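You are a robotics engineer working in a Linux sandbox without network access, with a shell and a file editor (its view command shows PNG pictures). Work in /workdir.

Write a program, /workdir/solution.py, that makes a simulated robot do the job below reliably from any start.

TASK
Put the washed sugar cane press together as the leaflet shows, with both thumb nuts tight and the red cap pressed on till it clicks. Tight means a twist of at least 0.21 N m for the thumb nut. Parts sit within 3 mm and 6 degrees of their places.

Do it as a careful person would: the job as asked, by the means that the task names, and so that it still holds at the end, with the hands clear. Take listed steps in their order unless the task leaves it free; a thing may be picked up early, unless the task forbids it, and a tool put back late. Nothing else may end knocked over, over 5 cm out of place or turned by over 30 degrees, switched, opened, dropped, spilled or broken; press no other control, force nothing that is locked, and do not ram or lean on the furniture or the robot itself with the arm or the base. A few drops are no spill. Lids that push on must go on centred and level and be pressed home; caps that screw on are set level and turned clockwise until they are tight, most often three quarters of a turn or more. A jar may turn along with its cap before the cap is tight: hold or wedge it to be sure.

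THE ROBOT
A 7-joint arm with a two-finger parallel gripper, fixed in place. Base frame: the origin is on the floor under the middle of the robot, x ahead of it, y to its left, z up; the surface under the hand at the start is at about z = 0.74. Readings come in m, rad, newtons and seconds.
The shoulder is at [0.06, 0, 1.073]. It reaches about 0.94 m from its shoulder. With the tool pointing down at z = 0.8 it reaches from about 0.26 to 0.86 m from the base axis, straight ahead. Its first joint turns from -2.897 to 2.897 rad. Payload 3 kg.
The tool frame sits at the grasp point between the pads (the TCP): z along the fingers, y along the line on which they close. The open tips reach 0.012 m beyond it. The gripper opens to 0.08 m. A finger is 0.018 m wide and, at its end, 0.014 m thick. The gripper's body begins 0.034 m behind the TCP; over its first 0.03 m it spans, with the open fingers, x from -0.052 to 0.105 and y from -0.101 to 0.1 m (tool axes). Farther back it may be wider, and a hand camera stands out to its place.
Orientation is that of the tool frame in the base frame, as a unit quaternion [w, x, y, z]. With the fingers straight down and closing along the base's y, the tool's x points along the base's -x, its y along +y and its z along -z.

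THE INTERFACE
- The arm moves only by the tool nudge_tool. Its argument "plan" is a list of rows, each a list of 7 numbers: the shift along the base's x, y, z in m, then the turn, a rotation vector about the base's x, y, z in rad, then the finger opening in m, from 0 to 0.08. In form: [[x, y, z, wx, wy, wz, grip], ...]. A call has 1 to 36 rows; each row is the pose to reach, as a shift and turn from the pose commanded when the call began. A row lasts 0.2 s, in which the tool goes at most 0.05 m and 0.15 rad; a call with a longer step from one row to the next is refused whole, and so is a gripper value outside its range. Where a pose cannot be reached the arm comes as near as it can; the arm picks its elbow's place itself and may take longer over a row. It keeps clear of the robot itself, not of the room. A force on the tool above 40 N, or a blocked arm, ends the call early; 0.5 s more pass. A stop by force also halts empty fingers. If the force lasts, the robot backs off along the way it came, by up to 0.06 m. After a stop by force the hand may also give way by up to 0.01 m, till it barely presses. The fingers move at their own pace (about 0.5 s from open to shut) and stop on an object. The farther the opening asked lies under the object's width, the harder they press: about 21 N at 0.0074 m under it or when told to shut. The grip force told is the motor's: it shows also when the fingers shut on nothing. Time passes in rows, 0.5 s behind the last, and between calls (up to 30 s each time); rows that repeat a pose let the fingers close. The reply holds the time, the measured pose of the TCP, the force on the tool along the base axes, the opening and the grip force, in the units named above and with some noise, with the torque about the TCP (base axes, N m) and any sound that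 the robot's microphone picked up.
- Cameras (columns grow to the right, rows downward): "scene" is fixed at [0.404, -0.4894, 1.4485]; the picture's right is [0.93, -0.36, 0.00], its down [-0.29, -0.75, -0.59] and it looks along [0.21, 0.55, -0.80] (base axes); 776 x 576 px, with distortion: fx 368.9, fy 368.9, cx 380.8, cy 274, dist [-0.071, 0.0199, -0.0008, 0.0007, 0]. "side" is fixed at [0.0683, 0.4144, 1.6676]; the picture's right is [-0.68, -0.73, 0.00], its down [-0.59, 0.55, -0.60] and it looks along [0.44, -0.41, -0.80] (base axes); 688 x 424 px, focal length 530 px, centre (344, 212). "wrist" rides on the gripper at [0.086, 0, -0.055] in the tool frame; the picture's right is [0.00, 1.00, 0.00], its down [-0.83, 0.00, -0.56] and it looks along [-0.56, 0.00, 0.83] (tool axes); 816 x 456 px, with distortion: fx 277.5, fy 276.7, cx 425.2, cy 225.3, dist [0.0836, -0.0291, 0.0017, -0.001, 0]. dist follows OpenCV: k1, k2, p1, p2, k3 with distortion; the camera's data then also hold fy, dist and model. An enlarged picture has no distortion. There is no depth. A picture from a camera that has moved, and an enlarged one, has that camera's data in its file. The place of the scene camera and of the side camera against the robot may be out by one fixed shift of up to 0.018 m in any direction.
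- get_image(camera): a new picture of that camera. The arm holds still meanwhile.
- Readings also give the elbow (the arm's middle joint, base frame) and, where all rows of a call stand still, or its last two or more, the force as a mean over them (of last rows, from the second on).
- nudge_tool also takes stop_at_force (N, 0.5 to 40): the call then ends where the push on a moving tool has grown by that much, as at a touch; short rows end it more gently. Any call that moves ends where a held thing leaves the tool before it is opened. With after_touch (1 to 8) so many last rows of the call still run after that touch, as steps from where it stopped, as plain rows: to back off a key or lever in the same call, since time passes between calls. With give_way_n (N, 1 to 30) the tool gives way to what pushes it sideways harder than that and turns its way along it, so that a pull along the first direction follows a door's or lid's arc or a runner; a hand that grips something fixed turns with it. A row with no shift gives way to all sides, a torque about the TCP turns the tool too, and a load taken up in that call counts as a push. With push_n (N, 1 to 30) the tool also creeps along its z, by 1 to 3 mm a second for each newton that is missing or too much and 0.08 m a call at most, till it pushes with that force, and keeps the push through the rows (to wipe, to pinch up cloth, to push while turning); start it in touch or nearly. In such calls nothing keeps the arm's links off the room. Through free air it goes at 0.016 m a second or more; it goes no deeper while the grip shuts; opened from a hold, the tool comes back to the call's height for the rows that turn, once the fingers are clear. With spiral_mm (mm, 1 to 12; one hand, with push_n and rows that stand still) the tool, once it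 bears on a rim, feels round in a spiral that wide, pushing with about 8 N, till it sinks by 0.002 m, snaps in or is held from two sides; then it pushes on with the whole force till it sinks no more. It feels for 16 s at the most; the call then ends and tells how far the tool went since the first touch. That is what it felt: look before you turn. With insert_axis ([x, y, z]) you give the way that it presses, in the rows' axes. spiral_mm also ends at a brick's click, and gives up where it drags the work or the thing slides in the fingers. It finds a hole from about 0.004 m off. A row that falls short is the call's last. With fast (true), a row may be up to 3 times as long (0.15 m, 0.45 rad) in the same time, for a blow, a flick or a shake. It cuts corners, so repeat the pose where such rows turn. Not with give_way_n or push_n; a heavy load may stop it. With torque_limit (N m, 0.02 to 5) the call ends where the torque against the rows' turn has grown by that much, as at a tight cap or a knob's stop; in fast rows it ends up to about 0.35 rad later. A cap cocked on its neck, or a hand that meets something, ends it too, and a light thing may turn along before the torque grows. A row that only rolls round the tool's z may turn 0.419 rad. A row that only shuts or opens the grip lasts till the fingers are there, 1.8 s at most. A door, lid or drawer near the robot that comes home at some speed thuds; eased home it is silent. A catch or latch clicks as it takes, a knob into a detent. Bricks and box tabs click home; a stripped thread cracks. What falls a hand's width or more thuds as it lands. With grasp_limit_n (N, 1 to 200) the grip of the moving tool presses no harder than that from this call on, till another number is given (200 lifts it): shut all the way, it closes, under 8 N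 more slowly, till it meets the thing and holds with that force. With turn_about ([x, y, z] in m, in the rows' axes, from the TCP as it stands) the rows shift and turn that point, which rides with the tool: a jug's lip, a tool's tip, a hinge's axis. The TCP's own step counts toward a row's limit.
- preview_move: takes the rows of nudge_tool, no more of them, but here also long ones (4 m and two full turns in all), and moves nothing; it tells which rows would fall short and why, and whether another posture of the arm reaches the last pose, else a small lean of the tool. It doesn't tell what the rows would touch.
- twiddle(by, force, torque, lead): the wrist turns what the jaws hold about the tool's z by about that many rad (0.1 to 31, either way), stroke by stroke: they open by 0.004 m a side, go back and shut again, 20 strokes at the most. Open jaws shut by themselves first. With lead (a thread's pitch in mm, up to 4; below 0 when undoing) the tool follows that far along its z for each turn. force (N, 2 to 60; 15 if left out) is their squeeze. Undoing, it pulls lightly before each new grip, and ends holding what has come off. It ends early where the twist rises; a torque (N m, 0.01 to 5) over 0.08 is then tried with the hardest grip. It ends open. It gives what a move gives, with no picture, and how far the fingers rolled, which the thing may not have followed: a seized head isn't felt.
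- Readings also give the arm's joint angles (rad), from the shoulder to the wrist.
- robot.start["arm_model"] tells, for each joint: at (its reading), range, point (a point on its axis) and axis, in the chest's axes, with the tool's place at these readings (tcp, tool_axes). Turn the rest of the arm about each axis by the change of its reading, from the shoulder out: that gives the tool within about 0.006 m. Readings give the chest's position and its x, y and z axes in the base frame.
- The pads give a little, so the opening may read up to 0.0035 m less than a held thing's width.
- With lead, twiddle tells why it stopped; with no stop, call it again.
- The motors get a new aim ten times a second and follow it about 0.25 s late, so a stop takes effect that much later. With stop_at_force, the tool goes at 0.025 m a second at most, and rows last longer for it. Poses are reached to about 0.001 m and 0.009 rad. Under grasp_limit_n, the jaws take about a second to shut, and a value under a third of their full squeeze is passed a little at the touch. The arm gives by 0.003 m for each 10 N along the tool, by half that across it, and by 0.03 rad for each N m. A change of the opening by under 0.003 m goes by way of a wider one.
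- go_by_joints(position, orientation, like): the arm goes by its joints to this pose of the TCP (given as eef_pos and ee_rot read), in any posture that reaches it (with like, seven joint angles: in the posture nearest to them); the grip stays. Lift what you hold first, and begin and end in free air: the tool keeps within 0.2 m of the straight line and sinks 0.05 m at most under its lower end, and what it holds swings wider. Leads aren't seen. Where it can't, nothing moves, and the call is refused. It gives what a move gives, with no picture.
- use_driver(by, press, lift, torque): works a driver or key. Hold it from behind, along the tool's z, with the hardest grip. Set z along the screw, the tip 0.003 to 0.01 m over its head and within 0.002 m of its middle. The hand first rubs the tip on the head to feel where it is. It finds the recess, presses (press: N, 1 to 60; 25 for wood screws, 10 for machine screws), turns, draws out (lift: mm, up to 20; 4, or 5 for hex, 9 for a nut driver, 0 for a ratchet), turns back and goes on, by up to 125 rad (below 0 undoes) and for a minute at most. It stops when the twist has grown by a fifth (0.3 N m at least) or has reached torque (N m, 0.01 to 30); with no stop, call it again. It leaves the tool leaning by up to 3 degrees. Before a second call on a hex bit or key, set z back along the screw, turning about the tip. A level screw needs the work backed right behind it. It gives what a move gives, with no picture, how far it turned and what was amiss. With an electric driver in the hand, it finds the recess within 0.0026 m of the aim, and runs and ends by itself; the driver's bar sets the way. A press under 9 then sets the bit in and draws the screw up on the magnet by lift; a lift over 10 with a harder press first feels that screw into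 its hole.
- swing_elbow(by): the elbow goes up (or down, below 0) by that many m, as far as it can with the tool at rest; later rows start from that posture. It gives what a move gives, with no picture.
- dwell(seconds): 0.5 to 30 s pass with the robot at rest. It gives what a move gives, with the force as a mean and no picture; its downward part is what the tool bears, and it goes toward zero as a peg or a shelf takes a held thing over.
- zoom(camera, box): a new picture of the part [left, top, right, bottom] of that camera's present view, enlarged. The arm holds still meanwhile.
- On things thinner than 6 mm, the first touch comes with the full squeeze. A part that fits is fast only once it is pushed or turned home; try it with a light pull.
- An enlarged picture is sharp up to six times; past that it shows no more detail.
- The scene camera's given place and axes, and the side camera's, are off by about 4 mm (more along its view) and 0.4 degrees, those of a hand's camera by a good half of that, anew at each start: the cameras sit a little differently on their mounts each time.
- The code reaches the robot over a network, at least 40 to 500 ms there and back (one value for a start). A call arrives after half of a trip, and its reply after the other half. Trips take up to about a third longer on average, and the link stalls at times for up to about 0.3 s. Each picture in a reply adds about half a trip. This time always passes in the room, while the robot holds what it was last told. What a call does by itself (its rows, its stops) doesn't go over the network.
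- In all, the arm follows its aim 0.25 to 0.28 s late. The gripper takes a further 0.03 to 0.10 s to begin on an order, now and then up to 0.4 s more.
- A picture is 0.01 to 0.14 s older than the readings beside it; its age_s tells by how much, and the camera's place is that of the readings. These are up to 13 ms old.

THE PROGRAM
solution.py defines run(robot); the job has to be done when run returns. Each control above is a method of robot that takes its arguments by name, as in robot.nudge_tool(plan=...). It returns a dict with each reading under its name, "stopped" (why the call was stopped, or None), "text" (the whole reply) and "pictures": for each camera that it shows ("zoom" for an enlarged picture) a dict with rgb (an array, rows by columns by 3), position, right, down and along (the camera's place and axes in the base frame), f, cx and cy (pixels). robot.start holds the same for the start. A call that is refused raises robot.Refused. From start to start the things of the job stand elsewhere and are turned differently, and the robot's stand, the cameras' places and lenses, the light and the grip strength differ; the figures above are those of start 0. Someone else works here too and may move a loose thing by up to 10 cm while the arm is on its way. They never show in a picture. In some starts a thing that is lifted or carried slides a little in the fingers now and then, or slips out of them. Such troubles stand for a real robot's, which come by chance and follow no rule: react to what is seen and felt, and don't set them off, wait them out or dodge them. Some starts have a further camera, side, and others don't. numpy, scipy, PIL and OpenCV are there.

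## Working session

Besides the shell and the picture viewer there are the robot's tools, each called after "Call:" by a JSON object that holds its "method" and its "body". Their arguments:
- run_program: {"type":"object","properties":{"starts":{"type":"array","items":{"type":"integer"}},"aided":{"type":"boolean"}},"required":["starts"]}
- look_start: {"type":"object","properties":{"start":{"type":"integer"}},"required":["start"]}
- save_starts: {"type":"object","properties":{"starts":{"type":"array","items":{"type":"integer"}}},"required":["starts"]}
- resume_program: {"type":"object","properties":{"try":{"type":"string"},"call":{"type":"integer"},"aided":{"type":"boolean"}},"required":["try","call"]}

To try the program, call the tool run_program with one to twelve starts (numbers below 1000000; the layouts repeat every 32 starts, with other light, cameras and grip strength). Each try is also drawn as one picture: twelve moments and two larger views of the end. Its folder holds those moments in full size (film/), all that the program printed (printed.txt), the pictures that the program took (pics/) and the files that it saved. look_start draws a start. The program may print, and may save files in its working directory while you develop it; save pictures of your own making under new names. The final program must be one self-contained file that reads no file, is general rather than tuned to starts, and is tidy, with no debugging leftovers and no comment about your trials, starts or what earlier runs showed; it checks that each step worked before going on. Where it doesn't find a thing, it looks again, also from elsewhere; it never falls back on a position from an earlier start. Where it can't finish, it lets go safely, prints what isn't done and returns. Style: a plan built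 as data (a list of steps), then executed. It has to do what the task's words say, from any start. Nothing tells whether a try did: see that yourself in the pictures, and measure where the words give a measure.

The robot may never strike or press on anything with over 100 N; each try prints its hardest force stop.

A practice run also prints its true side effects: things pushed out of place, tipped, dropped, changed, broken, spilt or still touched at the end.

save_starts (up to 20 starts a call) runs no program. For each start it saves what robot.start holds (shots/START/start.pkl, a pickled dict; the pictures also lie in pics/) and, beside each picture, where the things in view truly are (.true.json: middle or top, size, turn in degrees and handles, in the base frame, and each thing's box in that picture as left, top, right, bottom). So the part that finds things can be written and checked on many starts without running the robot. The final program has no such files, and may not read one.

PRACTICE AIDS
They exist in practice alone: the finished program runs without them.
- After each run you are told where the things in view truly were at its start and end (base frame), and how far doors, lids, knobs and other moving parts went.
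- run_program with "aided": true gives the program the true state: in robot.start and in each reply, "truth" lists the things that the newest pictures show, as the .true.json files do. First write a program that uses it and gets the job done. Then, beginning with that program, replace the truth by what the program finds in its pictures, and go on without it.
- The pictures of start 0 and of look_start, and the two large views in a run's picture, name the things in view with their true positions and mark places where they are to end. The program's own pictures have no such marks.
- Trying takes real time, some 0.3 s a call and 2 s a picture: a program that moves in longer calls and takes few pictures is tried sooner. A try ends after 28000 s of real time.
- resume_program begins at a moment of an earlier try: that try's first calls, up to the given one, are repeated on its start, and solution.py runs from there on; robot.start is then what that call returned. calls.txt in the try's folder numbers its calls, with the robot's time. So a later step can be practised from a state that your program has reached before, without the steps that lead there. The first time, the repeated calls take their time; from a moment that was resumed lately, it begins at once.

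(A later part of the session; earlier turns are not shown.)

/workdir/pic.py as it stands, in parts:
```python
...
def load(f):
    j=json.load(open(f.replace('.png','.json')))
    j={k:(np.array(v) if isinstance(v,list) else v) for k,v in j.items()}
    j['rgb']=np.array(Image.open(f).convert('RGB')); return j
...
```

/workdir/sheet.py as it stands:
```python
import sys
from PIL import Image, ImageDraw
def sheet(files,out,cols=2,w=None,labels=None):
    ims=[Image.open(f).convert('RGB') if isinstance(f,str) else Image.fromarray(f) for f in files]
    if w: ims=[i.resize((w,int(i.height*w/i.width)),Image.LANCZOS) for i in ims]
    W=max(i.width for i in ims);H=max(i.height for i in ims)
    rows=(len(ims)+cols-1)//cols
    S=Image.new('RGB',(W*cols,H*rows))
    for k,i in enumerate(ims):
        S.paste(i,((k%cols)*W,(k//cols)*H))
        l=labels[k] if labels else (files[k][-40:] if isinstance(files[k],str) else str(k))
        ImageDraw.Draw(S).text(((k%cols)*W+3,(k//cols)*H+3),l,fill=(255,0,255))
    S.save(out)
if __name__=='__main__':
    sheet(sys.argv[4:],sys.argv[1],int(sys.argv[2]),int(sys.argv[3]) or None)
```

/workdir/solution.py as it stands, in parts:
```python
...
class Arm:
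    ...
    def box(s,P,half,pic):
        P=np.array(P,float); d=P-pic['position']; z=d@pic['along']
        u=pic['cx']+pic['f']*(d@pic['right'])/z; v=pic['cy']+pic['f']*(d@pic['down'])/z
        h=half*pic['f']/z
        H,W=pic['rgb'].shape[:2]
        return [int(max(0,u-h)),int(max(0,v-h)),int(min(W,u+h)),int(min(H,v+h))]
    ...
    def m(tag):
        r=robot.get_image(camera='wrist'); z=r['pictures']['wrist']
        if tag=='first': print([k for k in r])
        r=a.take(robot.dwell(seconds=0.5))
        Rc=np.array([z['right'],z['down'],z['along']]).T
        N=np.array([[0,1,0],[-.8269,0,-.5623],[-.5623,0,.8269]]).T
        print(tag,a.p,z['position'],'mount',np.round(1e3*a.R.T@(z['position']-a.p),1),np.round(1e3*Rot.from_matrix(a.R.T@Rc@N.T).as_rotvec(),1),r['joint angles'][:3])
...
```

View /workdir/tmp/a.png

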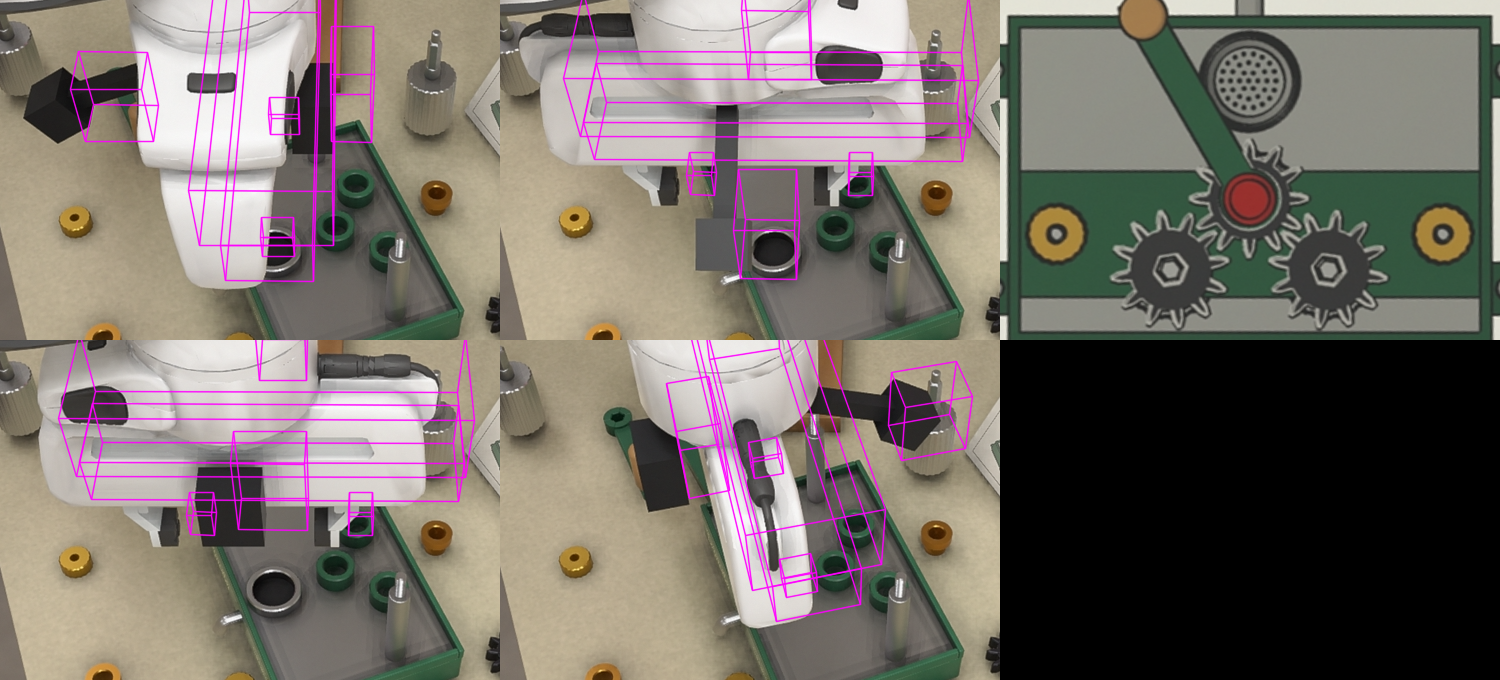

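```bash
cd /workdir
mkdir -p src; cat > src/p1_geometry.py <<'E'
"""Put the sugar cane press together as its leaflet shows.

The job is the list PLAN. Every part is found with the hand camera, measured again in the
fingers, set in its seat under force control and checked there before the next one is taken.

Lengths are in mm and angles in rad; z counts from the table top. A pose is a 4 x 4 matrix.
"""
from dataclasses import dataclass, field
from functools import cached_property

import cv2
import numpy as np
from numpy.linalg import inv, norm
from scipy.spatial.transform import Rotation

DEG = np.pi / 180
TABLE = np.array([0.0, 0.0, 740.0])
SHOULDER = np.array([60.0, 0.0, 333.0])


class Trouble(Exception):
    """A step went wrong in a way that another attempt may mend."""


# ---------------------------------------------------------------- poses

def pose(place=(0, 0, 0), axes=None):
    matrix = np.eye(4)
    matrix[:3, 3] = place
    if axes is not None:
        matrix[:3, :3] = axes
    return matrix


def shift(x=0.0, y=0.0, z=0.0):
    return pose((x, y, z))


def turn(x=0.0, y=0.0, z=0.0):
    return pose(axes=Rotation.from_rotvec((x, y, z)).as_matrix())


def twist(six):
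    return shift(*six[:3]) @ turn(*six[3:])


def upright(x, y, yaw=0.0, z=0.0):
    return shift(x, y, z) @ turn(z=yaw)


def carry(matrix, points):
    """The points, moved by one pose or by each of a stack of poses."""
    return points @ np.swapaxes(matrix[..., :3, :3], -1, -2) + matrix[..., None, :3, 3]


def turn_between(start, end):
    return Rotation.from_matrix(end[:3, :3] @ start[:3, :3].T).as_rotvec()


def heading(vector):
    return np.arctan2(vector[1], vector[0])


def wrap(angle, period=2 * np.pi):
    return (angle + period / 2) % period - period / 2


def tilt(matrix):
    return np.arccos(np.clip(matrix[2, 2], -1, 1))


def apart(one, other):
    """The distance of two poses in plan view."""
    return norm(one[:2, 3] - other[:2, 3])


def unit(vectors):
    return vectors / (norm(vectors, axis=-1, keepdims=True) + 1e-12)


# ---------------------------------------------------------------- shapes

def line(start, end, step=1.5):
    """Points along an edge, each followed by the edge's direction."""
    start, end = np.array(start, float), np.array(end, float)
    count = max(1, round(norm(end - start) / step))
    points = start + np.outer((np.arange(count) + 0.5) / count, end - start)
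    return np.hstack([points, np.tile(unit(end - start), (count, 1))])


def loop(corners, z, step=1.5):
    corners = [(x, y, z) for x, y in corners]
    return np.vstack([line(a, b, step) for a, b in zip(corners, corners[1:] + corners[:1])])


def ring(radius, z, x=0.0, y=0.0):
    angle = np.linspace(0, 2 * np.pi, int(np.clip(4 * radius, 24, 72)), endpoint=False)
    cos, sin = np.cos(angle), np.sin(angle)
    return np.column_stack([x + radius * cos, y + radius * sin, z + 0 * cos, -sin, cos, 0 * cos])


def rectangle(x0, x1, y0, y1):
    return [(x0, y0), (x1, y0), (x1, y1), (x0, y1)]


def hexagon(flats, phase=0.0):
    angles = phase + np.arange(6) * 60 * DEG
    return [(flats / 3 ** 0.5 * np.cos(a), flats / 3 ** 0.5 * np.sin(a)) for a in angles]


def teeth(flank, z):
    """The flanks and tips of the twelve teeth of a gear, from the corners of one flank."""
    corners = [(x, y, z) for x, y in flank] + [(x, -y, z) for x, y in flank[::-1]]
    tooth = np.vstack([line(a, b, 2) for a, b in zip(corners, corners[1:])])
    return np.vstack([(tooth.reshape(-1, 3) @ turn(z=k * 30 * DEG)[:3, :3]).reshape(-1, 6)
                      for k in range(12)])


def rod(radius, bottom, top, x=0.0, y=0.0):
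    """A solid is (x, y, half length, half width, rounding radius, bottom, top)."""
    return (x, y, 0, 0, radius, bottom, top)


def slab(x0, x1, y0, y1, bottom, top):
    return ((x0 + x1) / 2, (y0 + y1) / 2, (x1 - x0) / 2, (y1 - y0) / 2, 0, bottom, top)


def beside(solid, x, y):
    """How far points lie outside a solid's outline in plan view (below 0: inside)."""
    u, v = abs(x - solid[0]) - solid[2], abs(y - solid[1]) - solid[3]
    return np.hypot(np.maximum(u, 0), np.maximum(v, 0)) + np.minimum(np.maximum(u, v), 0) - solid[4]


def hidden(points, eye, solids, skin):
    """Which points the solids, made thinner by skin, hide from the eye."""
    steps = np.cumsum(np.linspace(0.6, 4, 40))
    rays = points[:, None] + unit(eye - points)[:, None] * steps[:, None]
    covered = np.zeros(len(points), bool)
    for solid in solids:
        level = (rays[..., 2] > solid[5] + skin / 3) & (rays[..., 2] < solid[6] - skin)
        covered |= (level & (beside(solid, rays[..., 0], rays[..., 1]) < -skin)).any(axis=1)
    return covered


@dataclass
class Shape:
    """What a kind of thing looks like, how much room it takes and how it is gripped."""
    solids: list
    edges: list = field(default_factory=list)
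    smooth: tuple = ()        # the solids whose round sides show as outlines
    period: float = 0.0       # the turn after which it looks the same; 0 if it is round
    grip_z: float = 14.0      # height of the grasp point over its foot
    width: float = 28.0       # between the pads
    spins: tuple = tuple(range(0, 360, 10))   # the hand's headings that suit it, in degrees

    @cached_property
    def height(self):
        return max(solid[6] for solid in self.solids)

    def outline(self, eye):
        """The edges in sight of an eye, all in the thing's own frame."""
        found = list(self.edges)
        for x, y, _, _, radius, bottom, top in (self.solids[i] for i in self.smooth):
            away = eye[:2] - (x, y)
            if norm(away) > 2 * radius:
                for side in (1, -1):
                    angle = heading(away) + side * np.arccos(radius / norm(away))
                    foot = (x + radius * np.cos(angle), y + radius * np.sin(angle))
                    found.append(line((*foot, bottom + 1), (*foot, top - 1)))
        found = np.vstack(found)
        return found[~hidden(found[:, :3], eye, self.solids, 1.1)]


def hex_shaft(top):
    return [loop(hexagon(9.0), top, 0.8), loop(hexagon(11.0), top - 1, 0.8),
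            *(line((x, y, 87), (x, y, top - 2), 2) for x, y in hexagon(11.0))]


FRONT, LEFT, RIGHT = (-16.1, 0.0), (16.3, 36.0), (16.3, -36.0)
SOCKETS = (FRONT, LEFT, RIGHT)
POSTS = ((0.0, 88.0), (0.0, -88.0))
DRAIN = (-70.0, 0.0)
TRAY = (-99.5, 48.5, -109.5, 109.5)
ROLLER_SOLIDS = [rod(7, 0, 18.5), rod(22.3, 18.5, 73.5), rod(7, 73.5, 85.5)]
ROLLER_EDGES = [ring(6.5, 0.5), ring(22, 19), ring(21.8, 73.3)]
HEX_SPINS = tuple(range(0, 360, 60))

SHAPES = {
    "press": Shape(
        [slab(*TRAY, 0, 47), rod(23, 0, 51, *DRAIN), slab(-124, -99, -6, 6, 0, 38),
         slab(-90, -66, -129, 129, 0, 9), slab(16, 40, -129, 129, 0, 9),
         *(rod(16, 0, 56, *at) for at in SOCKETS), *(rod(8, 0, 121, *at) for at in POSTS),
         *(rod(4, 121, 142.5, *at) for at in POSTS)],
        [*(ring(radius, 56, *at) for at in SOCKETS for radius in (11.2, 15.0)),
         ring(18.3, 51, *DRAIN), ring(21.9, 51, *DRAIN)], period=360 * DEG),
    "strainer": Shape(
        [rod(17, 0, 9), rod(20.9, 9, 22.3)],
        [ring(20.9, 22.3), ring(19.65, 22.3), ring(20.9, 9)], smooth=(1,), grip_z=23.5, width=42),
    "bushing": Shape(
        [rod(9.8, 0, 12), rod(14, 12, 22)],
        [ring(14, 22), ring(8.25, 22), ring(14, 12), ring(9.8, 1)], smooth=(0, 1), grip_z=26),
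    "short roller": Shape(
        [*ROLLER_SOLIDS, rod(6.2, 85.5, 107)], [*ROLLER_EDGES, ring(5.3, 106.6)],
        smooth=(0, 1, 2, 3), grip_z=99, width=11, spins=HEX_SPINS),
    "long roller": Shape(
        [*ROLLER_SOLIDS, rod(6.2, 85.5, 115), rod(4, 115, 125)], [*ROLLER_EDGES, ring(3.5, 124.6)],
        smooth=(0, 1, 2, 3, 4), grip_z=102, width=11, spins=HEX_SPINS),
    "short shaft": Shape([rod(6.2, 85.5, 107)], hex_shaft(107), period=60 * DEG),
    "long shaft": Shape([rod(6.2, 85.5, 115), rod(4.6, 115, 125)],
                        [*hex_shaft(115), ring(3.5, 124.6)], period=60 * DEG),
    "plate": Shape(
        [slab(-29, 29, -105, 105, 0, 12)],
        [loop(rectangle(-29, 29, -105, 105), 12, 4), *(ring(7.62, 12, *at) for at in SOCKETS),
         *(ring(4.72, 12, *at) for at in POSTS)],
        period=360 * DEG, grip_z=16, width=58, spins=(90, 270)),
    "nut": Shape(
        [rod(14, 0, 12)], [ring(13.1, 12), ring(13.8, 11.2), ring(4.3, 12), ring(13.6, 0.5)],
        smooth=(0,)),
    "gear": Shape(
        [rod(27.3, 0, 14)],
        [teeth([(19.2, 2.4), (23, 2.2), (27.2, 0.85)], 13.3), teeth([(19.2, 1.6), (23, 1.4), (26.2, 0.3)], 14),
         loop(hexagon(12.0), 13, 1), loop(hexagon(14.0), 14, 1)],
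        period=30 * DEG, width=53, spins=tuple(range(15, 360, 30))),
    "crank": Shape(
        [rod(14, 0, 14), slab(12, 104, -8, 8, 0, 8), rod(11, 8, 62, x=96)],
        [ring(13.2, 14), ring(14, 13.2), loop(hexagon(12, 30 * DEG), 13, 1), loop(hexagon(14, 30 * DEG), 14, 1),
         line((16, 8, 7.5), (84, 8, 7.5), 2), line((16, -8, 7.5), (84, -8, 7.5), 2)],
        smooth=(2,), period=360 * DEG, spins=(0, 10, -10, 20, -20, 160, 200)),
    "cap": Shape(
        [rod(12, 0, 16.3)], [ring(9, 16.3), ring(12, 13.3), ring(12, 0)], smooth=(0,), width=24),
}
E
cat > src/p2_vision.py <<'E'


# ---------------------------------------------------------------- pictures and fitting

class View:
    """A picture and the camera that took it. fix mends the camera's reported pose."""

    def __init__(self, picture, fix=np.eye(4)):
        self.rgb = np.asarray(picture["rgb"])
        axes = np.column_stack([picture["right"], picture["down"], picture["along"]])
        self.reported = pose(1000 * np.array(picture["position"]) - TABLE,
                             Rotation.from_matrix(axes).as_matrix())
        self.pose = self.reported @ fix
        self.focal = np.array([picture["f"], picture.get("fy", picture["f"])], float)
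        self.centre = np.array([picture["cx"], picture["cy"]]) - 0.5
        self.lens = np.array(picture.get("dist", np.zeros(5)), float)
        self.size = np.array(self.rgb.shape[1::-1])

    @property
    def eye(self):
        return self.pose[:3, 3]

    def project(self, points):
        seen = (points - self.eye) @ self.pose[:3, :3]
        flat = seen[..., :2] / np.maximum(seen[..., 2:], 1e-3)
        if self.lens.any():
            k1, k2, p1, p2, k3 = self.lens
            x, y = flat[..., 0], flat[..., 1]
            r2 = np.minimum(x * x + y * y, 3.2)
            gain = 1 + r2 * (k1 + r2 * (k2 + r2 * k3))
            flat = np.stack([x * gain + 2 * p1 * x * y + p2 * (r2 + 2 * x * x),
                             y * gain + p1 * (r2 + 2 * y * y) + 2 * p2 * x * y], axis=-1)
        return np.clip(self.centre + self.focal * flat, -9999, 9999)

    def shows(self, pixels, border=2):
        return ((pixels > border) & (pixels < self.size - 1 - border)).all(axis=-1)

    def scale(self, point):
        """Pixels to the mm at a point."""
        return self.focal[0] / max((point - self.eye) @ self.pose[:3, 2], 20)

    def across(self, place, edges):
        """Where edge points of a thing at that place (or places) show, and the normals there."""
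        pixels = self.project(carry(place, edges[:, :3]))
        along = unit(self.project(carry(place, edges[:, :3] + 0.1 * edges[:, 3:])) - pixels)
        return pixels, along[..., ::-1] * (1, -1)

    def slopes(self, blur):
        image = cv2.GaussianBlur(22 * np.sqrt(self.rgb.astype(np.float32) + 10), (0, 0), blur)
        return cv2.Sobel(image, -1, 1, 0) / 8, cv2.Sobel(image, -1, 0, 1) / 8

    @cached_property
    def sharp_slopes(self):
        return self.slopes(0.9)

    def nearest_edges(self, pixels, normals, reach):
        """How far along its normal each point has an edge of the picture, and if it has one."""
        offsets = np.arange(-np.ceil(2 * reach) - 1, np.ceil(2 * reach) + 2) / 2
        grid = (pixels[:, None] + offsets[:, None] * normals[:, None]).astype(np.float32)
        gx, gy = (cv2.remap(slope, grid, None, cv2.INTER_CUBIC) for slope in self.sharp_slopes)
        nx, ny = normals[:, 0, None, None], normals[:, 1, None, None]
        steep, askew = norm(gx * nx + gy * ny, axis=2), norm(gx * ny - gy * nx, axis=2)
        mid = steep[:, 1:-1]
        peak = (mid >= steep[:, :-2]) & (mid > steep[:, 2:]) & (mid > 2.2) & (mid > 1.5 * askew[:, 1:-1])
        worth = peak * np.minimum(mid, 25) ** 0.5 * np.exp(-(offsets[1:-1] / reach) ** 2)
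        best, rows = worth.argmax(axis=1), np.arange(len(pixels))
        before, at, after = (steep[rows, best + k] for k in range(3))
        fine = np.clip(0.25 * (before - after) / np.minimum(before - 2 * at + after, -1e-6), -0.5, 0.5)
        return offsets[best + 1] + fine, worth.max(axis=1) > 0


def sighted(shape, place, view, screens=()):
    """The edges of a thing that a view shows. screens are (pose, solids) that may hide them."""
    edges = shape.outline((inv(place) @ view.pose)[:3, 3])
    points = carry(place, edges[:, :3])
    clear = view.shows(view.project(points), 4)
    for frame, solids in screens:
        back = inv(frame)
        clear &= ~hidden(carry(back, points), (back @ view.pose)[:3, 3], solids, 0.2)
    return edges[clear]


def rank(shape, places, view, step, screens=()):
    """How well the picture's edges agree with a thing at each of places that lie step apart."""
    blur = max(0.8, 0.45 * step * view.scale(places[0][:3, 3]))
    gx, gy = view.slopes(blur)
    xx, xy, yy = ((a * b).sum(axis=2) for a, b in ((gx, gx), (gx, gy), (gy, gy)))
    grain = np.dstack([xx - yy, 2 * xy]) / (xx + yy + (5 / blur ** 0.7) ** 2)[..., None]
    marks = np.zeros(len(places))
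    attitudes, group = np.unique(places[:, :3, :3].round(4), axis=0, return_inverse=True)
    for index in range(len(attitudes)):
        members = np.flatnonzero(group.ravel() == index)
        middle = pose(places[members, :3, 3].mean(axis=0), attitudes[index])
        edges = sighted(shape, middle, view, screens)
        if len(edges) < 10:
            continue
        nx, ny = view.across(middle, edges)[1].T
        pixels = view.project(carry(places[members], edges[:, :3])).astype(np.float32)
        found = cv2.remap(grain, pixels, None, cv2.INTER_LINEAR)
        marks[members] = (found[..., 0] * (nx * nx - ny * ny) + found[..., 1] * 2 * nx * ny).mean(axis=1)
    return marks


def refine(shape, start, views, slack, reaches, pivot=None, screens=(), mount_slack=(0,) * 6):
    """Fit a thing's edges to the views' edges.

    slack says how far it may shift along and turn about the axes of pivot; mount_slack does the
    same for the camera on its mount. Gives the pose, the share of edges found and the mount's change.
    """
    pivot = start if pivot is None else pivot
    rest = inv(pivot) @ start
    slack = np.array([*slack, *mount_slack], float)
    free = np.flatnonzero(slack)
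    state, support = np.zeros(12), 0.0

    def placed(values, view):
        return view.pose @ inv(twist(values[6:])) @ inv(view.pose) @ pivot @ twist(values[:6]) @ rest

    for reach in reaches:
        slopes, misses, hits = [], [], []
        for view in views:
            place = placed(state, view)
            edges = sighted(shape, place, view, screens)
            if len(edges) < 10:
                continue
            scale = view.scale(carry(place, edges[:, :3]).mean(axis=0))
            pixels, normals = view.across(place, edges)
            miss, hit = view.nearest_edges(pixels, normals, max(1.0, reach * scale))
            moved = np.array([placed(state + 1e-3 * slack * (np.arange(12) == i), view) for i in free])
            change = ((view.project(carry(moved, edges[:, :3])) - pixels) * normals).sum(axis=2).T
            slopes.append(1e3 * change[hit] / scale)
            misses.append(miss[hit] / scale)
            hits.append(hit)
        if sum(map(len, misses)) < 8:
            return start, 0.0, np.eye(4)
        slopes, misses = np.vstack(slopes), np.concatenate(misses)
        support = np.concatenate(hits).mean()
        trust = 40 * len(hits) / len(misses) / 0.2 ** 2
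        step = np.zeros(len(free))
        for _ in range(6):
            weights = trust / (1 + ((misses - slopes @ step) / (0.35 * reach)) ** 2)
            step = np.linalg.solve(slopes.T @ (slopes * weights[:, None]) + np.eye(len(free)),
                                   slopes.T @ (weights * misses) - state[free] / slack[free])
        state[free] += step * slack[free]
    return pivot @ twist(state[:6]) @ rest, support, twist(state[6:])


def grid_of(start, pivot, xs=(0,), ys=(0,), zs=(0,), turns=(np.eye(4),)):
    """The start pose turned about the pivot by each of turns and shifted along the pivot's axes."""
    moves = np.array(np.meshgrid(xs, ys, zs)).reshape(3, -1).T @ pivot[:3, :3].T
    places = np.repeat([pivot @ each @ inv(pivot) @ start for each in turns], len(moves), axis=0)
    places[:, :3, 3] += np.tile(moves, (len(turns), 1))
    return places


def span(reach, step):
    return np.arange(-round(reach / step), round(reach / step) + 1) * step


def best_fit(shape, places, view, step, slack, pivot=None, screens=(), tries=3):
    """Refine the likeliest few of the places; gives the best pose and its share of edges found."""
    marks = rank(shape, places, view, step, screens)
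    probes = np.vstack(shape.edges)[::7, :3]
    reaches = (1.3 * step, step, 0.7 * step, 0.5, 0.4, 0.35)
    fits = []
    for _ in range(tries):
        start = places[marks.argmax()]
        about = start if pivot is None else start @ pivot
        fits.append(refine(shape, start, [view], slack, reaches, about, screens)[:2])
        marks[norm(carry(places - start, probes), axis=2).max(axis=1) < 1.8 * step] = -1
    return max(fits, key=lambda fit: fit[1])
E
cat > src/p4_arm.py <<'E'


# ---------------------------------------------------------------- the arm

DOWN = turn(y=np.pi)
MOUNT = pose((85.65, 0, -54.55), np.array([[0, 1, 0], [-0.8269, 0, -0.5623], [-0.5623, 0, 0.8269]]).T)
ROLL_RANGE = (-112 * DEG, 202 * DEG)
ROLL_MIDDLE = 45 * DEG


def azimuth(place):
    return heading(place[:3, 3] - SHOULDER)


def posture(tool):
    """A tool pose as the arm feels it: its lean (outward frame) and its roll from the outward line."""
    axes = turn(z=-azimuth(tool)) @ tool @ DOWN
    sideways = np.cross((0, 0, 1), axes[:3, 2])
    lean = unit(sideways) * tilt(axes)
    roll = heading((turn(*-lean) @ axes)[:3, 0])
    return lean, ROLL_MIDDLE + wrap(roll - ROLL_MIDDLE)


def stretch(tool):
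    """The distance from the shoulder to the middle of the wrist."""
    axis = tool[:3, 2]
    outward = turn(z=azimuth(tool))[:3, 0]
    return norm(tool[:3, 3] - 207 * axis - 88 * unit(outward - axis * (outward @ axis)) - SHOULDER)


def reachable(tool):
    return 228 < stretch(tool) < 703 and ROLL_RANGE[0] < posture(tool)[1] < ROLL_RANGE[1]


def between(start, end, pace=42.0):
    """Poses from start to end, a row apart, that roll the way the wrist allows and keep off the stand."""
    (lean0, roll0), (lean1, roll1) = posture(start), posture(end)
    swing = abs(roll1 - roll0 + wrap(azimuth(end) - azimuth(start))) + norm(lean1 - lean0)
    count = int(max(norm(end[:3, 3] - start[:3, 3]) / pace, swing / 0.125)) + 1
    nearest = min(320, *(norm((each[:3, 3] - SHOULDER)[:2]) for each in (start, end)))
    poses = []
    for share in np.arange(1, count + 1) / count:
        place = start[:3, 3] + share * (end[:3, 3] - start[:3, 3])
        outward = (place - SHOULDER)[:2]
        place[:2] = SHOULDER[:2] + unit(outward) * max(norm(outward), nearest)
        poses.append(pose(place) @ turn(z=heading(outward)) @ turn(*(lean0 + share * (lean1 - lean0)))
                     @ turn(z=roll0 + share * (roll1 - roll0)) @ DOWN)
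    return poses


class Arm:
    """The robot's controls, in the frame in which the hand camera reports its place."""

    def __init__(self, robot):
        self.robot = robot
        self.fix = np.eye(4)
        self.reply = robot.start
        self.sounds = ""
        self.opening = 1000 * self.reply["grip_width"]
        self.wide = View(robot.start["pictures"]["wrist"])
        self.skew = np.zeros(3)
        self.skew = (self.wide.reported @ inv(MOUNT) - self.tool)[:3, 3]
        self.aim = self.tool

    @property
    def tool(self):
        w, x, y, z = self.reply["ee_rot"]
        return pose(1000 * np.array(self.reply["eef_pos"]) - TABLE + self.skew,
                    Rotation.from_quat((x, y, z, w)).as_matrix())

    @property
    def gap(self):
        return 1000 * self.reply["grip_width"]

    def call(self, control, **arguments):
        self.reply = getattr(self.robot, control)(**arguments)
        self.sounds += "".join(row for row in self.reply["text"].splitlines() if "sound" in row)
        trace_call(self, control, arguments)  #D
        return self.reply["stopped"]

    def follow(self, poses, opening=None, **options):
        """Go through the poses. Gives the reason if the arm was stopped on its way."""
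        self.opening = self.opening if opening is None else float(np.clip(opening, 0, 80))
        poses = self.spaced(poses)
        while poses:
            rows = []
            for target in poses[:36]:
                rotation = turn_between(self.aim, target)
                if norm(rotation) > 2.9:
                    break
                rows.append([*((target - self.aim)[:3, 3] / 1000).tolist(), *rotation.tolist(),
                             self.opening / 1000])
            stopped = self.call("nudge_tool", plan=rows, **options)
            self.aim, poses = poses[len(rows) - 1], poses[len(rows):]
            if stopped or "push_n" in options or norm((self.tool - self.aim)[:3, 3]) > 6 \
                    or norm(turn_between(self.tool, self.aim)) > 0.06:
                self.aim = self.tool
                return stopped or ("push_n" not in options and "fell short")
        return None

    def spaced(self, poses):
        """The poses, with more put in where a step would be too long for one row."""
        last, result = self.aim, []
        for target in poses:
            move, rotation = (target - last)[:3, 3], turn_between(last, target)
            count = int(max(norm(move) / 48, norm(rotation) / 0.145)) + 1
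            result += [pose(last[:3, 3] + k / count * move, turn(*k / count * rotation)[:3, :3] @ last[:3, :3])
                       for k in range(1, count + 1)]
            last = target
        return result

    def grip(self, opening):
        return self.follow([self.aim] * 3, opening)

    def settle(self, target, within=0.35):
        """Work off what the joints' friction leaves of the way to a pose."""
        for _ in range(6):
            miss, rotation = (target - self.tool)[:3, 3], turn_between(self.tool, target)
            if norm(miss[:2]) < within and abs(miss[2]) < 1.0 and norm(rotation) < 0.007:
                break
            self.follow([pose(self.aim[:3, 3] + 0.7 * miss,
                              turn(*0.6 * rotation)[:3, :3] @ self.aim[:3, :3])] * 2)

    def picture(self, camera="wrist"):
        picture = self.robot.get_image(camera=camera)["pictures"][camera]
        trace_picture(self, picture)  #D
        return View(picture, self.fix) if camera == "wrist" else View(picture)

    def zoom(self, points, border=8.0):
        """An enlarged picture of the hand camera that shows these points and border mm around them."""
        self.wide.pose = self.tool @ MOUNT @ self.fix
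        pixels = self.wide.project(points)
        middle = np.clip((pixels.min(axis=0) + pixels.max(axis=0)) / 2, 20, self.wide.size - 20)
        half = np.ptp(pixels, axis=0) / 2 + border * self.wide.scale(points.mean(axis=0))
        half = np.maximum(half, self.wide.size / 12)
        box = [*np.maximum(middle - half, 0), *np.minimum(middle + half, self.wide.size)]
        picture = self.robot.zoom(camera="wrist", box=[round(side) for side in box])["pictures"]["zoom"]
        trace_picture(self, picture)  #D
        return View(picture, self.fix)
E
cat > src/dev.py <<'E'
import os, pickle, time, traceback
_LOG=None; _T0=time.time(); _STATE={'calls':0,'pics':0}
def log(*a):
    global _LOG
    if _LOG is None: _LOG=open('log.txt','w')
    print(*[np.round(x,2).tolist() if isinstance(x,(np.ndarray,float,np.floating)) else x for x in a],file=_LOG,flush=True)
def ps(m):
    return '(%.1f %.1f %.1f yaw %.1f tilt %.1f)'%(*m[:3,3],np.degrees(heading(m[:3,0])),np.degrees(tilt(m)))
def ts(m):
    l,r=posture(m); return '(%.1f %.1f %.1f roll %.1f lean %.1f,%.1f)'%(*m[:3,3],np.degrees(r),*np.degrees(l[:2]))
def trace_call(arm,control,args):
    _STATE['calls']+=1; r=arm.reply
    known=('t:','eef_pos','ee_rot','ft_','grip_width','grasp_force','joint','elbow','chest')
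    extra=[l for l in r['text'].splitlines() if not l.startswith(known)]
    a={k:(len(v) if k=='plan' else v) for k,v in args.items()}
    log('   #%d t%.1f %s'%(_STATE['calls'],r['t'],control[:5]),str(a).replace("'",""),ts(arm.tool),'w%.1f'%arm.gap,'F',r['ft_force'],'Tz',r['ft_torque'][2],r['stopped'] or '',' | '.join(extra))
def trace_picture(arm,picture):
    _STATE['calls']+=1; _STATE['pics']+=1
def keep(name,obj):
    pickle.dump(obj,open(name+'.pkl','wb'))
E
cat > build.py <<'E'
import sys,glob,re
mode=sys.argv[1]; extra=sys.argv[2:]
src=''.join(open(f).read() for f in sorted(glob.glob('src/p*.py')))
if mode=='final':
    src=''.join(l for l in src.splitlines(True) if not l.rstrip().endswith('#D'))
else:
    src+='\n\n'+open('src/dev.py').read()+''.join('\n'+open(f).read() for f in extra)
open('S.py' if mode=='lib' else 'solution.py','w').write(src)
E
cat > e1.py <<'E'
def viewpoint(target,facing,slant,distance,raise_by=8*DEG):
    ray=turn(z=facing)@turn(y=-slant)@DOWN
    cam=pose(np.array(target)-distance*ray[:3,2])@turn(z=facing)@turn(y=-(slant+raise_by-34.2*DEG))@DOWN@pose(axes=MOUNT[:3,:3])
    return cam@inv(MOUNT)
def run(robot):
    arm=Arm(robot); data=dict(start={k:v for k,v in robot.start.items()},survey=[],cal=[],hover=[])
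    B=BASES[min(BASES,key=lambda k:norm(np.array(k)-robot.start['pictures']['scene']['position'][:2])*0+norm(np.array(k)-robot.start['eef_pos'][:2]))]
    press=upright(1000*B[0],1000*B[1],np.radians(B[2]))
    truth={}
    def note(r):
        for t in r.get('truth',[]): truth[(t['name'],tuple(t['centre']))]=t
    note(robot.start)
    def go(T):
        z=max(arm.tool[2,3],T[2,3],190)
        a=arm.aim.copy();a[2,3]=z;b=T.copy();b[2,3]=z
        return arm.follow([a]+between(a,b)+[T,T])
    for y in (-400,-200,0,200,400):
        for sl in (10,18,26,34,42):
            T=viewpoint(carry(press,np.array([[0,y,0.]]))[0],np.radians(B[2]),sl*DEG,420)
            if reachable(T): break
        log('survey',y,sl,stretch(T)); go(T)
        r=robot.get_image(camera='wrist'); note(r); data['survey'].append((r['pictures']['wrist'],r['truth']))
    mid=carry(press,np.array([[-25,0,55.]]))[0]
    for roll,sl,d in ((-80,25,300),(10,20,330),(100,25,240),(185,15,260)):
        T=viewpoint(mid,azimuth(press)+roll*DEG,sl*DEG,d)
        log('cal',roll,reachable(T),stretch(T),T[2,3]); go(T)
        v=arm.zoom(carry(press,ring(75,55,-25)[:,:3]),15); data['cal'].append(v)
    for k,t in list(truth.items()):
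        if t['name'] in('leaflet','roller holder') : continue
        c=1000*np.array(t['centre'])-TABLE
        if np.random.rand()>0.6 and 'roller' not in t['name'] and t['name'] not in ('crank','top plate','juice strainer'): continue
        for lean,roll in [(0,np.random.choice([-60,0,60,120])),(20,180),(40,180),(-20,0)]:
            T=shift(c[0],c[1],190+c[2]*0.5); T=T@turn(z=azimuth(T))@turn(y=-lean*DEG)@turn(z=roll*DEG)@DOWN
            if reachable(T): break
        go(T)
        h=max(t['size'][:2])*500 if t['tilt']<20 else 65
        v=arm.zoom(np.vstack([ring(h,0,c[0],c[1])[:,:3],[[c[0],c[1],2*c[2]]]]),12); data['hover'].append((t,v))
    def pic(v): return dict(rgb=v.rgb,position=(v.reported[:3,3]+TABLE)/1000,right=v.reported[:3,0],down=v.reported[:3,1],along=v.reported[:3,2],f=v.focal[0],cx=v.centre[0]+.5,cy=v.centre[1]+.5)
    data['cal']=[pic(v) for v in data['cal']]; data['hover']=[(t,pic(v)) for t,v in data['hover']]; data['truth']=list(truth.values()); data['press']=press
    keep('data',data)
E
python3 - <<'E'
import pickle
b=pickle.load(open('/workdir/tmp/bases.pkl','rb'))
B={tuple(pickle.load(open(f'/workdir/shots/{s}/start.pkl','rb'))['eef_pos'][:2]):(float(v[2]),float(v[3]),0 if v[4]<20 else 45) for s,v in b.items()}
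open('/workdir/e1.py','a').write('BASES=%r\n'%B)
E
python3 build.py dev e1.py
```

```text
(no output)
```

Call:
{"method": "run_program", "body": {"starts": [1], "aided": true}}

```text
start 1: the program ran to its end; ended at 91 s after 47 calls; force stops 0; side effects: none; picture: runs/008_start1/film.png
truly, at the start (base frame, m): juice strainer middle [0.666, -0.039, 0.751], turned -176.0 degrees; bronze bushing middle [0.803, 0.311, 0.751], turned 78.0 degrees; bronze bushing middle [0.503, 0.21, 0.751], turned -119.0 degrees; bronze bushing middle [0.355, 0.316, 0.751], turned 30.0 degrees; short roller middle [0.051, 0.625, 0.793], turned 124.0 degrees; short roller middle [0.293, 0.293, 0.793], turned 138.0 degrees; long roller middle [0.477, 0.556, 0.802], turned -146.0 degrees; top plate middle [0.103, 0.461, 0.746], turned 138.0 degrees; gear middle [0.558, 0.433, 0.747], turned 111.0 degrees; gear middle [0.654, 0.238, 0.747], turned 178.0 degrees; gear middle [0.569, 0.136, 0.747], turned 29.0 degrees; crank middle [0.225, 0.53, 0.771], turned 122.0 degrees; thumb nut middle [0.717, 0.097, 0.746], turned -60.0 degrees; thumb nut middle [0.424, 0.14, 0.746], turned -5.0 degrees; crank cap middle [0.479, 0.094, 0.748], turned -33.0 degrees
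truly, at the end (base frame, m): juice strainer middle [0.666, -0.039, 0.751], turned -176.0 degrees; bronze bushing middle [0.803, 0.311, 0.751], turned 78.0 degrees; bronze bushing middle [0.503, 0.21, 0.751], turned -119.0 degrees; bronze bushing middle [0.355, 0.316, 0.751], turned 30.0 degrees; short roller middle [0.051, 0.625, 0.793], turned 124.0 degrees; short roller middle [0.293, 0.293, 0.793], turned 138.0 degrees; long roller middle [0.477, 0.556, 0.802], turned -146.0 degrees; top plate middle [0.103, 0.461, 0.746], turned 138.0 degrees; gear middle [0.558, 0.433, 0.747], turned 111.0 degrees; gear middle [0.654, 0.238, 0.747], turned 178.0 degrees; gear middle [0.569, 0.136, 0.747], turned 29.0 degrees; crank middle [0.225, 0.53, 0.771], turned 122.0 degrees; thumb nut middle [0.717, 0.097, 0.746], turned -60.0 degrees; thumb nut middle [0.424, 0.14, 0.746], turned -5.0 degrees; crank cap middle [0.479, 0.094, 0.748], turned -33.0 degrees; paper cup carton middle [1.032, 0.297, 0.825], turned -48.0 degrees
```

```bash
cd /workdir; d=$(ls -d runs/* | tail -1); echo $d; ls $d; cut -c1-170 $d/log.txt | head -24; python3 sheet.py tmp/a.png 2 0 $(ls $d/pics/*wrist.png | tail -5) $(ls $d/pics/*zoom.png | head -1)
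```

```text
runs/008_start1
calls.txt
data.pkl
film
film.png
log.txt
pics
printed.txt
solution.py
survey -400 10 700.66
   #1 t3.7 nudge {plan: 13} (757.3 88.4 337.9 roll 37.7 lean -10.1,12.9) w80.0 F [0.5, 0.0, 0.2] Tz -0.01  
survey -200 10 614.31
   #2 t6.5 nudge {plan: 8} (615.3 230.7 337.3 roll 22.3 lean -6.4,15.0) w80.0 F [-0.7, 0.6, -0.7] Tz 0.01  
survey 0 10 577.65
   #3 t9.2 nudge {plan: 8} (474.7 372.0 338.9 roll 3.3 lean -0.8,16.2) w80.0 F [0.1, -0.5, -0.5] Tz 0.01  mean force: [-0.55, 0.35, -0.05]
survey 200 10 597.73
   #4 t12.1 nudge {plan: 8} (331.7 513.1 340.4 roll -17.1 lean 4.7,15.5) w80.0 F [-0.1, 0.6, -0.9] Tz 0.0  
survey 400 10 670.58
   #5 t14.8 nudge {plan: 8} (190.3 655.4 336.2 roll -34.0 lean 9.0,13.5) w80.0 F [-0.2, 0.1, 0.1] Tz 0.01  
cal -80 True 468.23 270.56
   #6 t19.7 nudge {plan: 18} (428.0 385.8 271.3 roll -84.3 lean 1.3,0.2) w80.0 F [0.5, 0.0, -0.6] Tz 0.0  
cal 10 True 476.92 301.62
   #8 t24.3 nudge {plan: 17} (440.2 333.1 300.9 roll 10.9 lean -1.1,6.0) w80.0 F [-0.5, -0.2, -0.1] Tz -0.02  mean force: [-0.05, -0.04, 0.2]
cal 100 True 461.85 216.18
   #10 t29.1 nudge {plan: 18} (474.0 349.1 217.0 roll 101.8 lean -1.3,-0.3) w80.0 F [-0.7, 0.6, 0.8] Tz -0.02  
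cal 185 True 415.85 235.99
   #12 t33.7 nudge {plan: 17} (456.8 354.6 236.3 roll 185.1 lean 0.9,-11.4) w80.0 F [-0.2, 0.3, 0.4] Tz -0.02  mean force: [-0.03, 0.24, 0.0]
   #14 t40.1 nudge {plan: 26} (657.5 -23.5 236.9 roll 64.5 lean 0.2,-0.4) w80.0 F [-0.7, 0.2, 0.6] Tz -0.03  
   #15 t41.5 nudge {plan: 3} (665.6 -38.1 195.0 roll 60.1 lean -0.0,0.3) w80.0 F [0.3, 0.4, 0.4] Tz -0.03  
   #17 t44.9 nudge {plan: 11} (503.1 209.8 195.9 roll -0.0 lean -0.1,0.2) w80.0 F [0.2, -0.2, 0.5] Tz -0.02  mean force: [-0.6, 0.26, -0.08]
   #19 t47.8 nudge {plan: 9} (353.8 316.0 196.3 roll -60.1 lean 0.3,0.0) w80.0 F [0.1, 0.2, 0.4] Tz -0.01  
   #21 t51.8 nudge {plan: 14} (51.2 624.1 217.6 roll -60.1 lean 0.2,0.1) w80.0 F [0.4, 0.3, 0.8] Tz 0.0  mean force: [-0.55, 0.69, 0.2]
   #23 t55.6 nudge {plan: 13} (293.0 291.0 215.4 roll 0.3 lean -0.2,0.1) w80.0 F [-0.6, -1.0, -0.8] Tz 0.02  
```

```bash
cd /workdir && ls && ls runs src && wc -l src/*.py e1.py
```

```text
build.py
d1.py
e1.py
fitlib.py
lib0.py
m1.py
m2.py
m3.py
pic.py
pics
runs
sheet.py
shots
solution.py
src
start0
tmp
runs:
001_start0
003_start0
004_start0
005_start0
006_start0
007_start0
008_start1

src:
dev.py
p1_geometry.py
p2_vision.py
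p4_arm.py
   20 src/dev.py
  231 src/p1_geometry.py
  171 src/p2_vision.py
  139 src/p4_arm.py
   41 e1.py
  602 total
```

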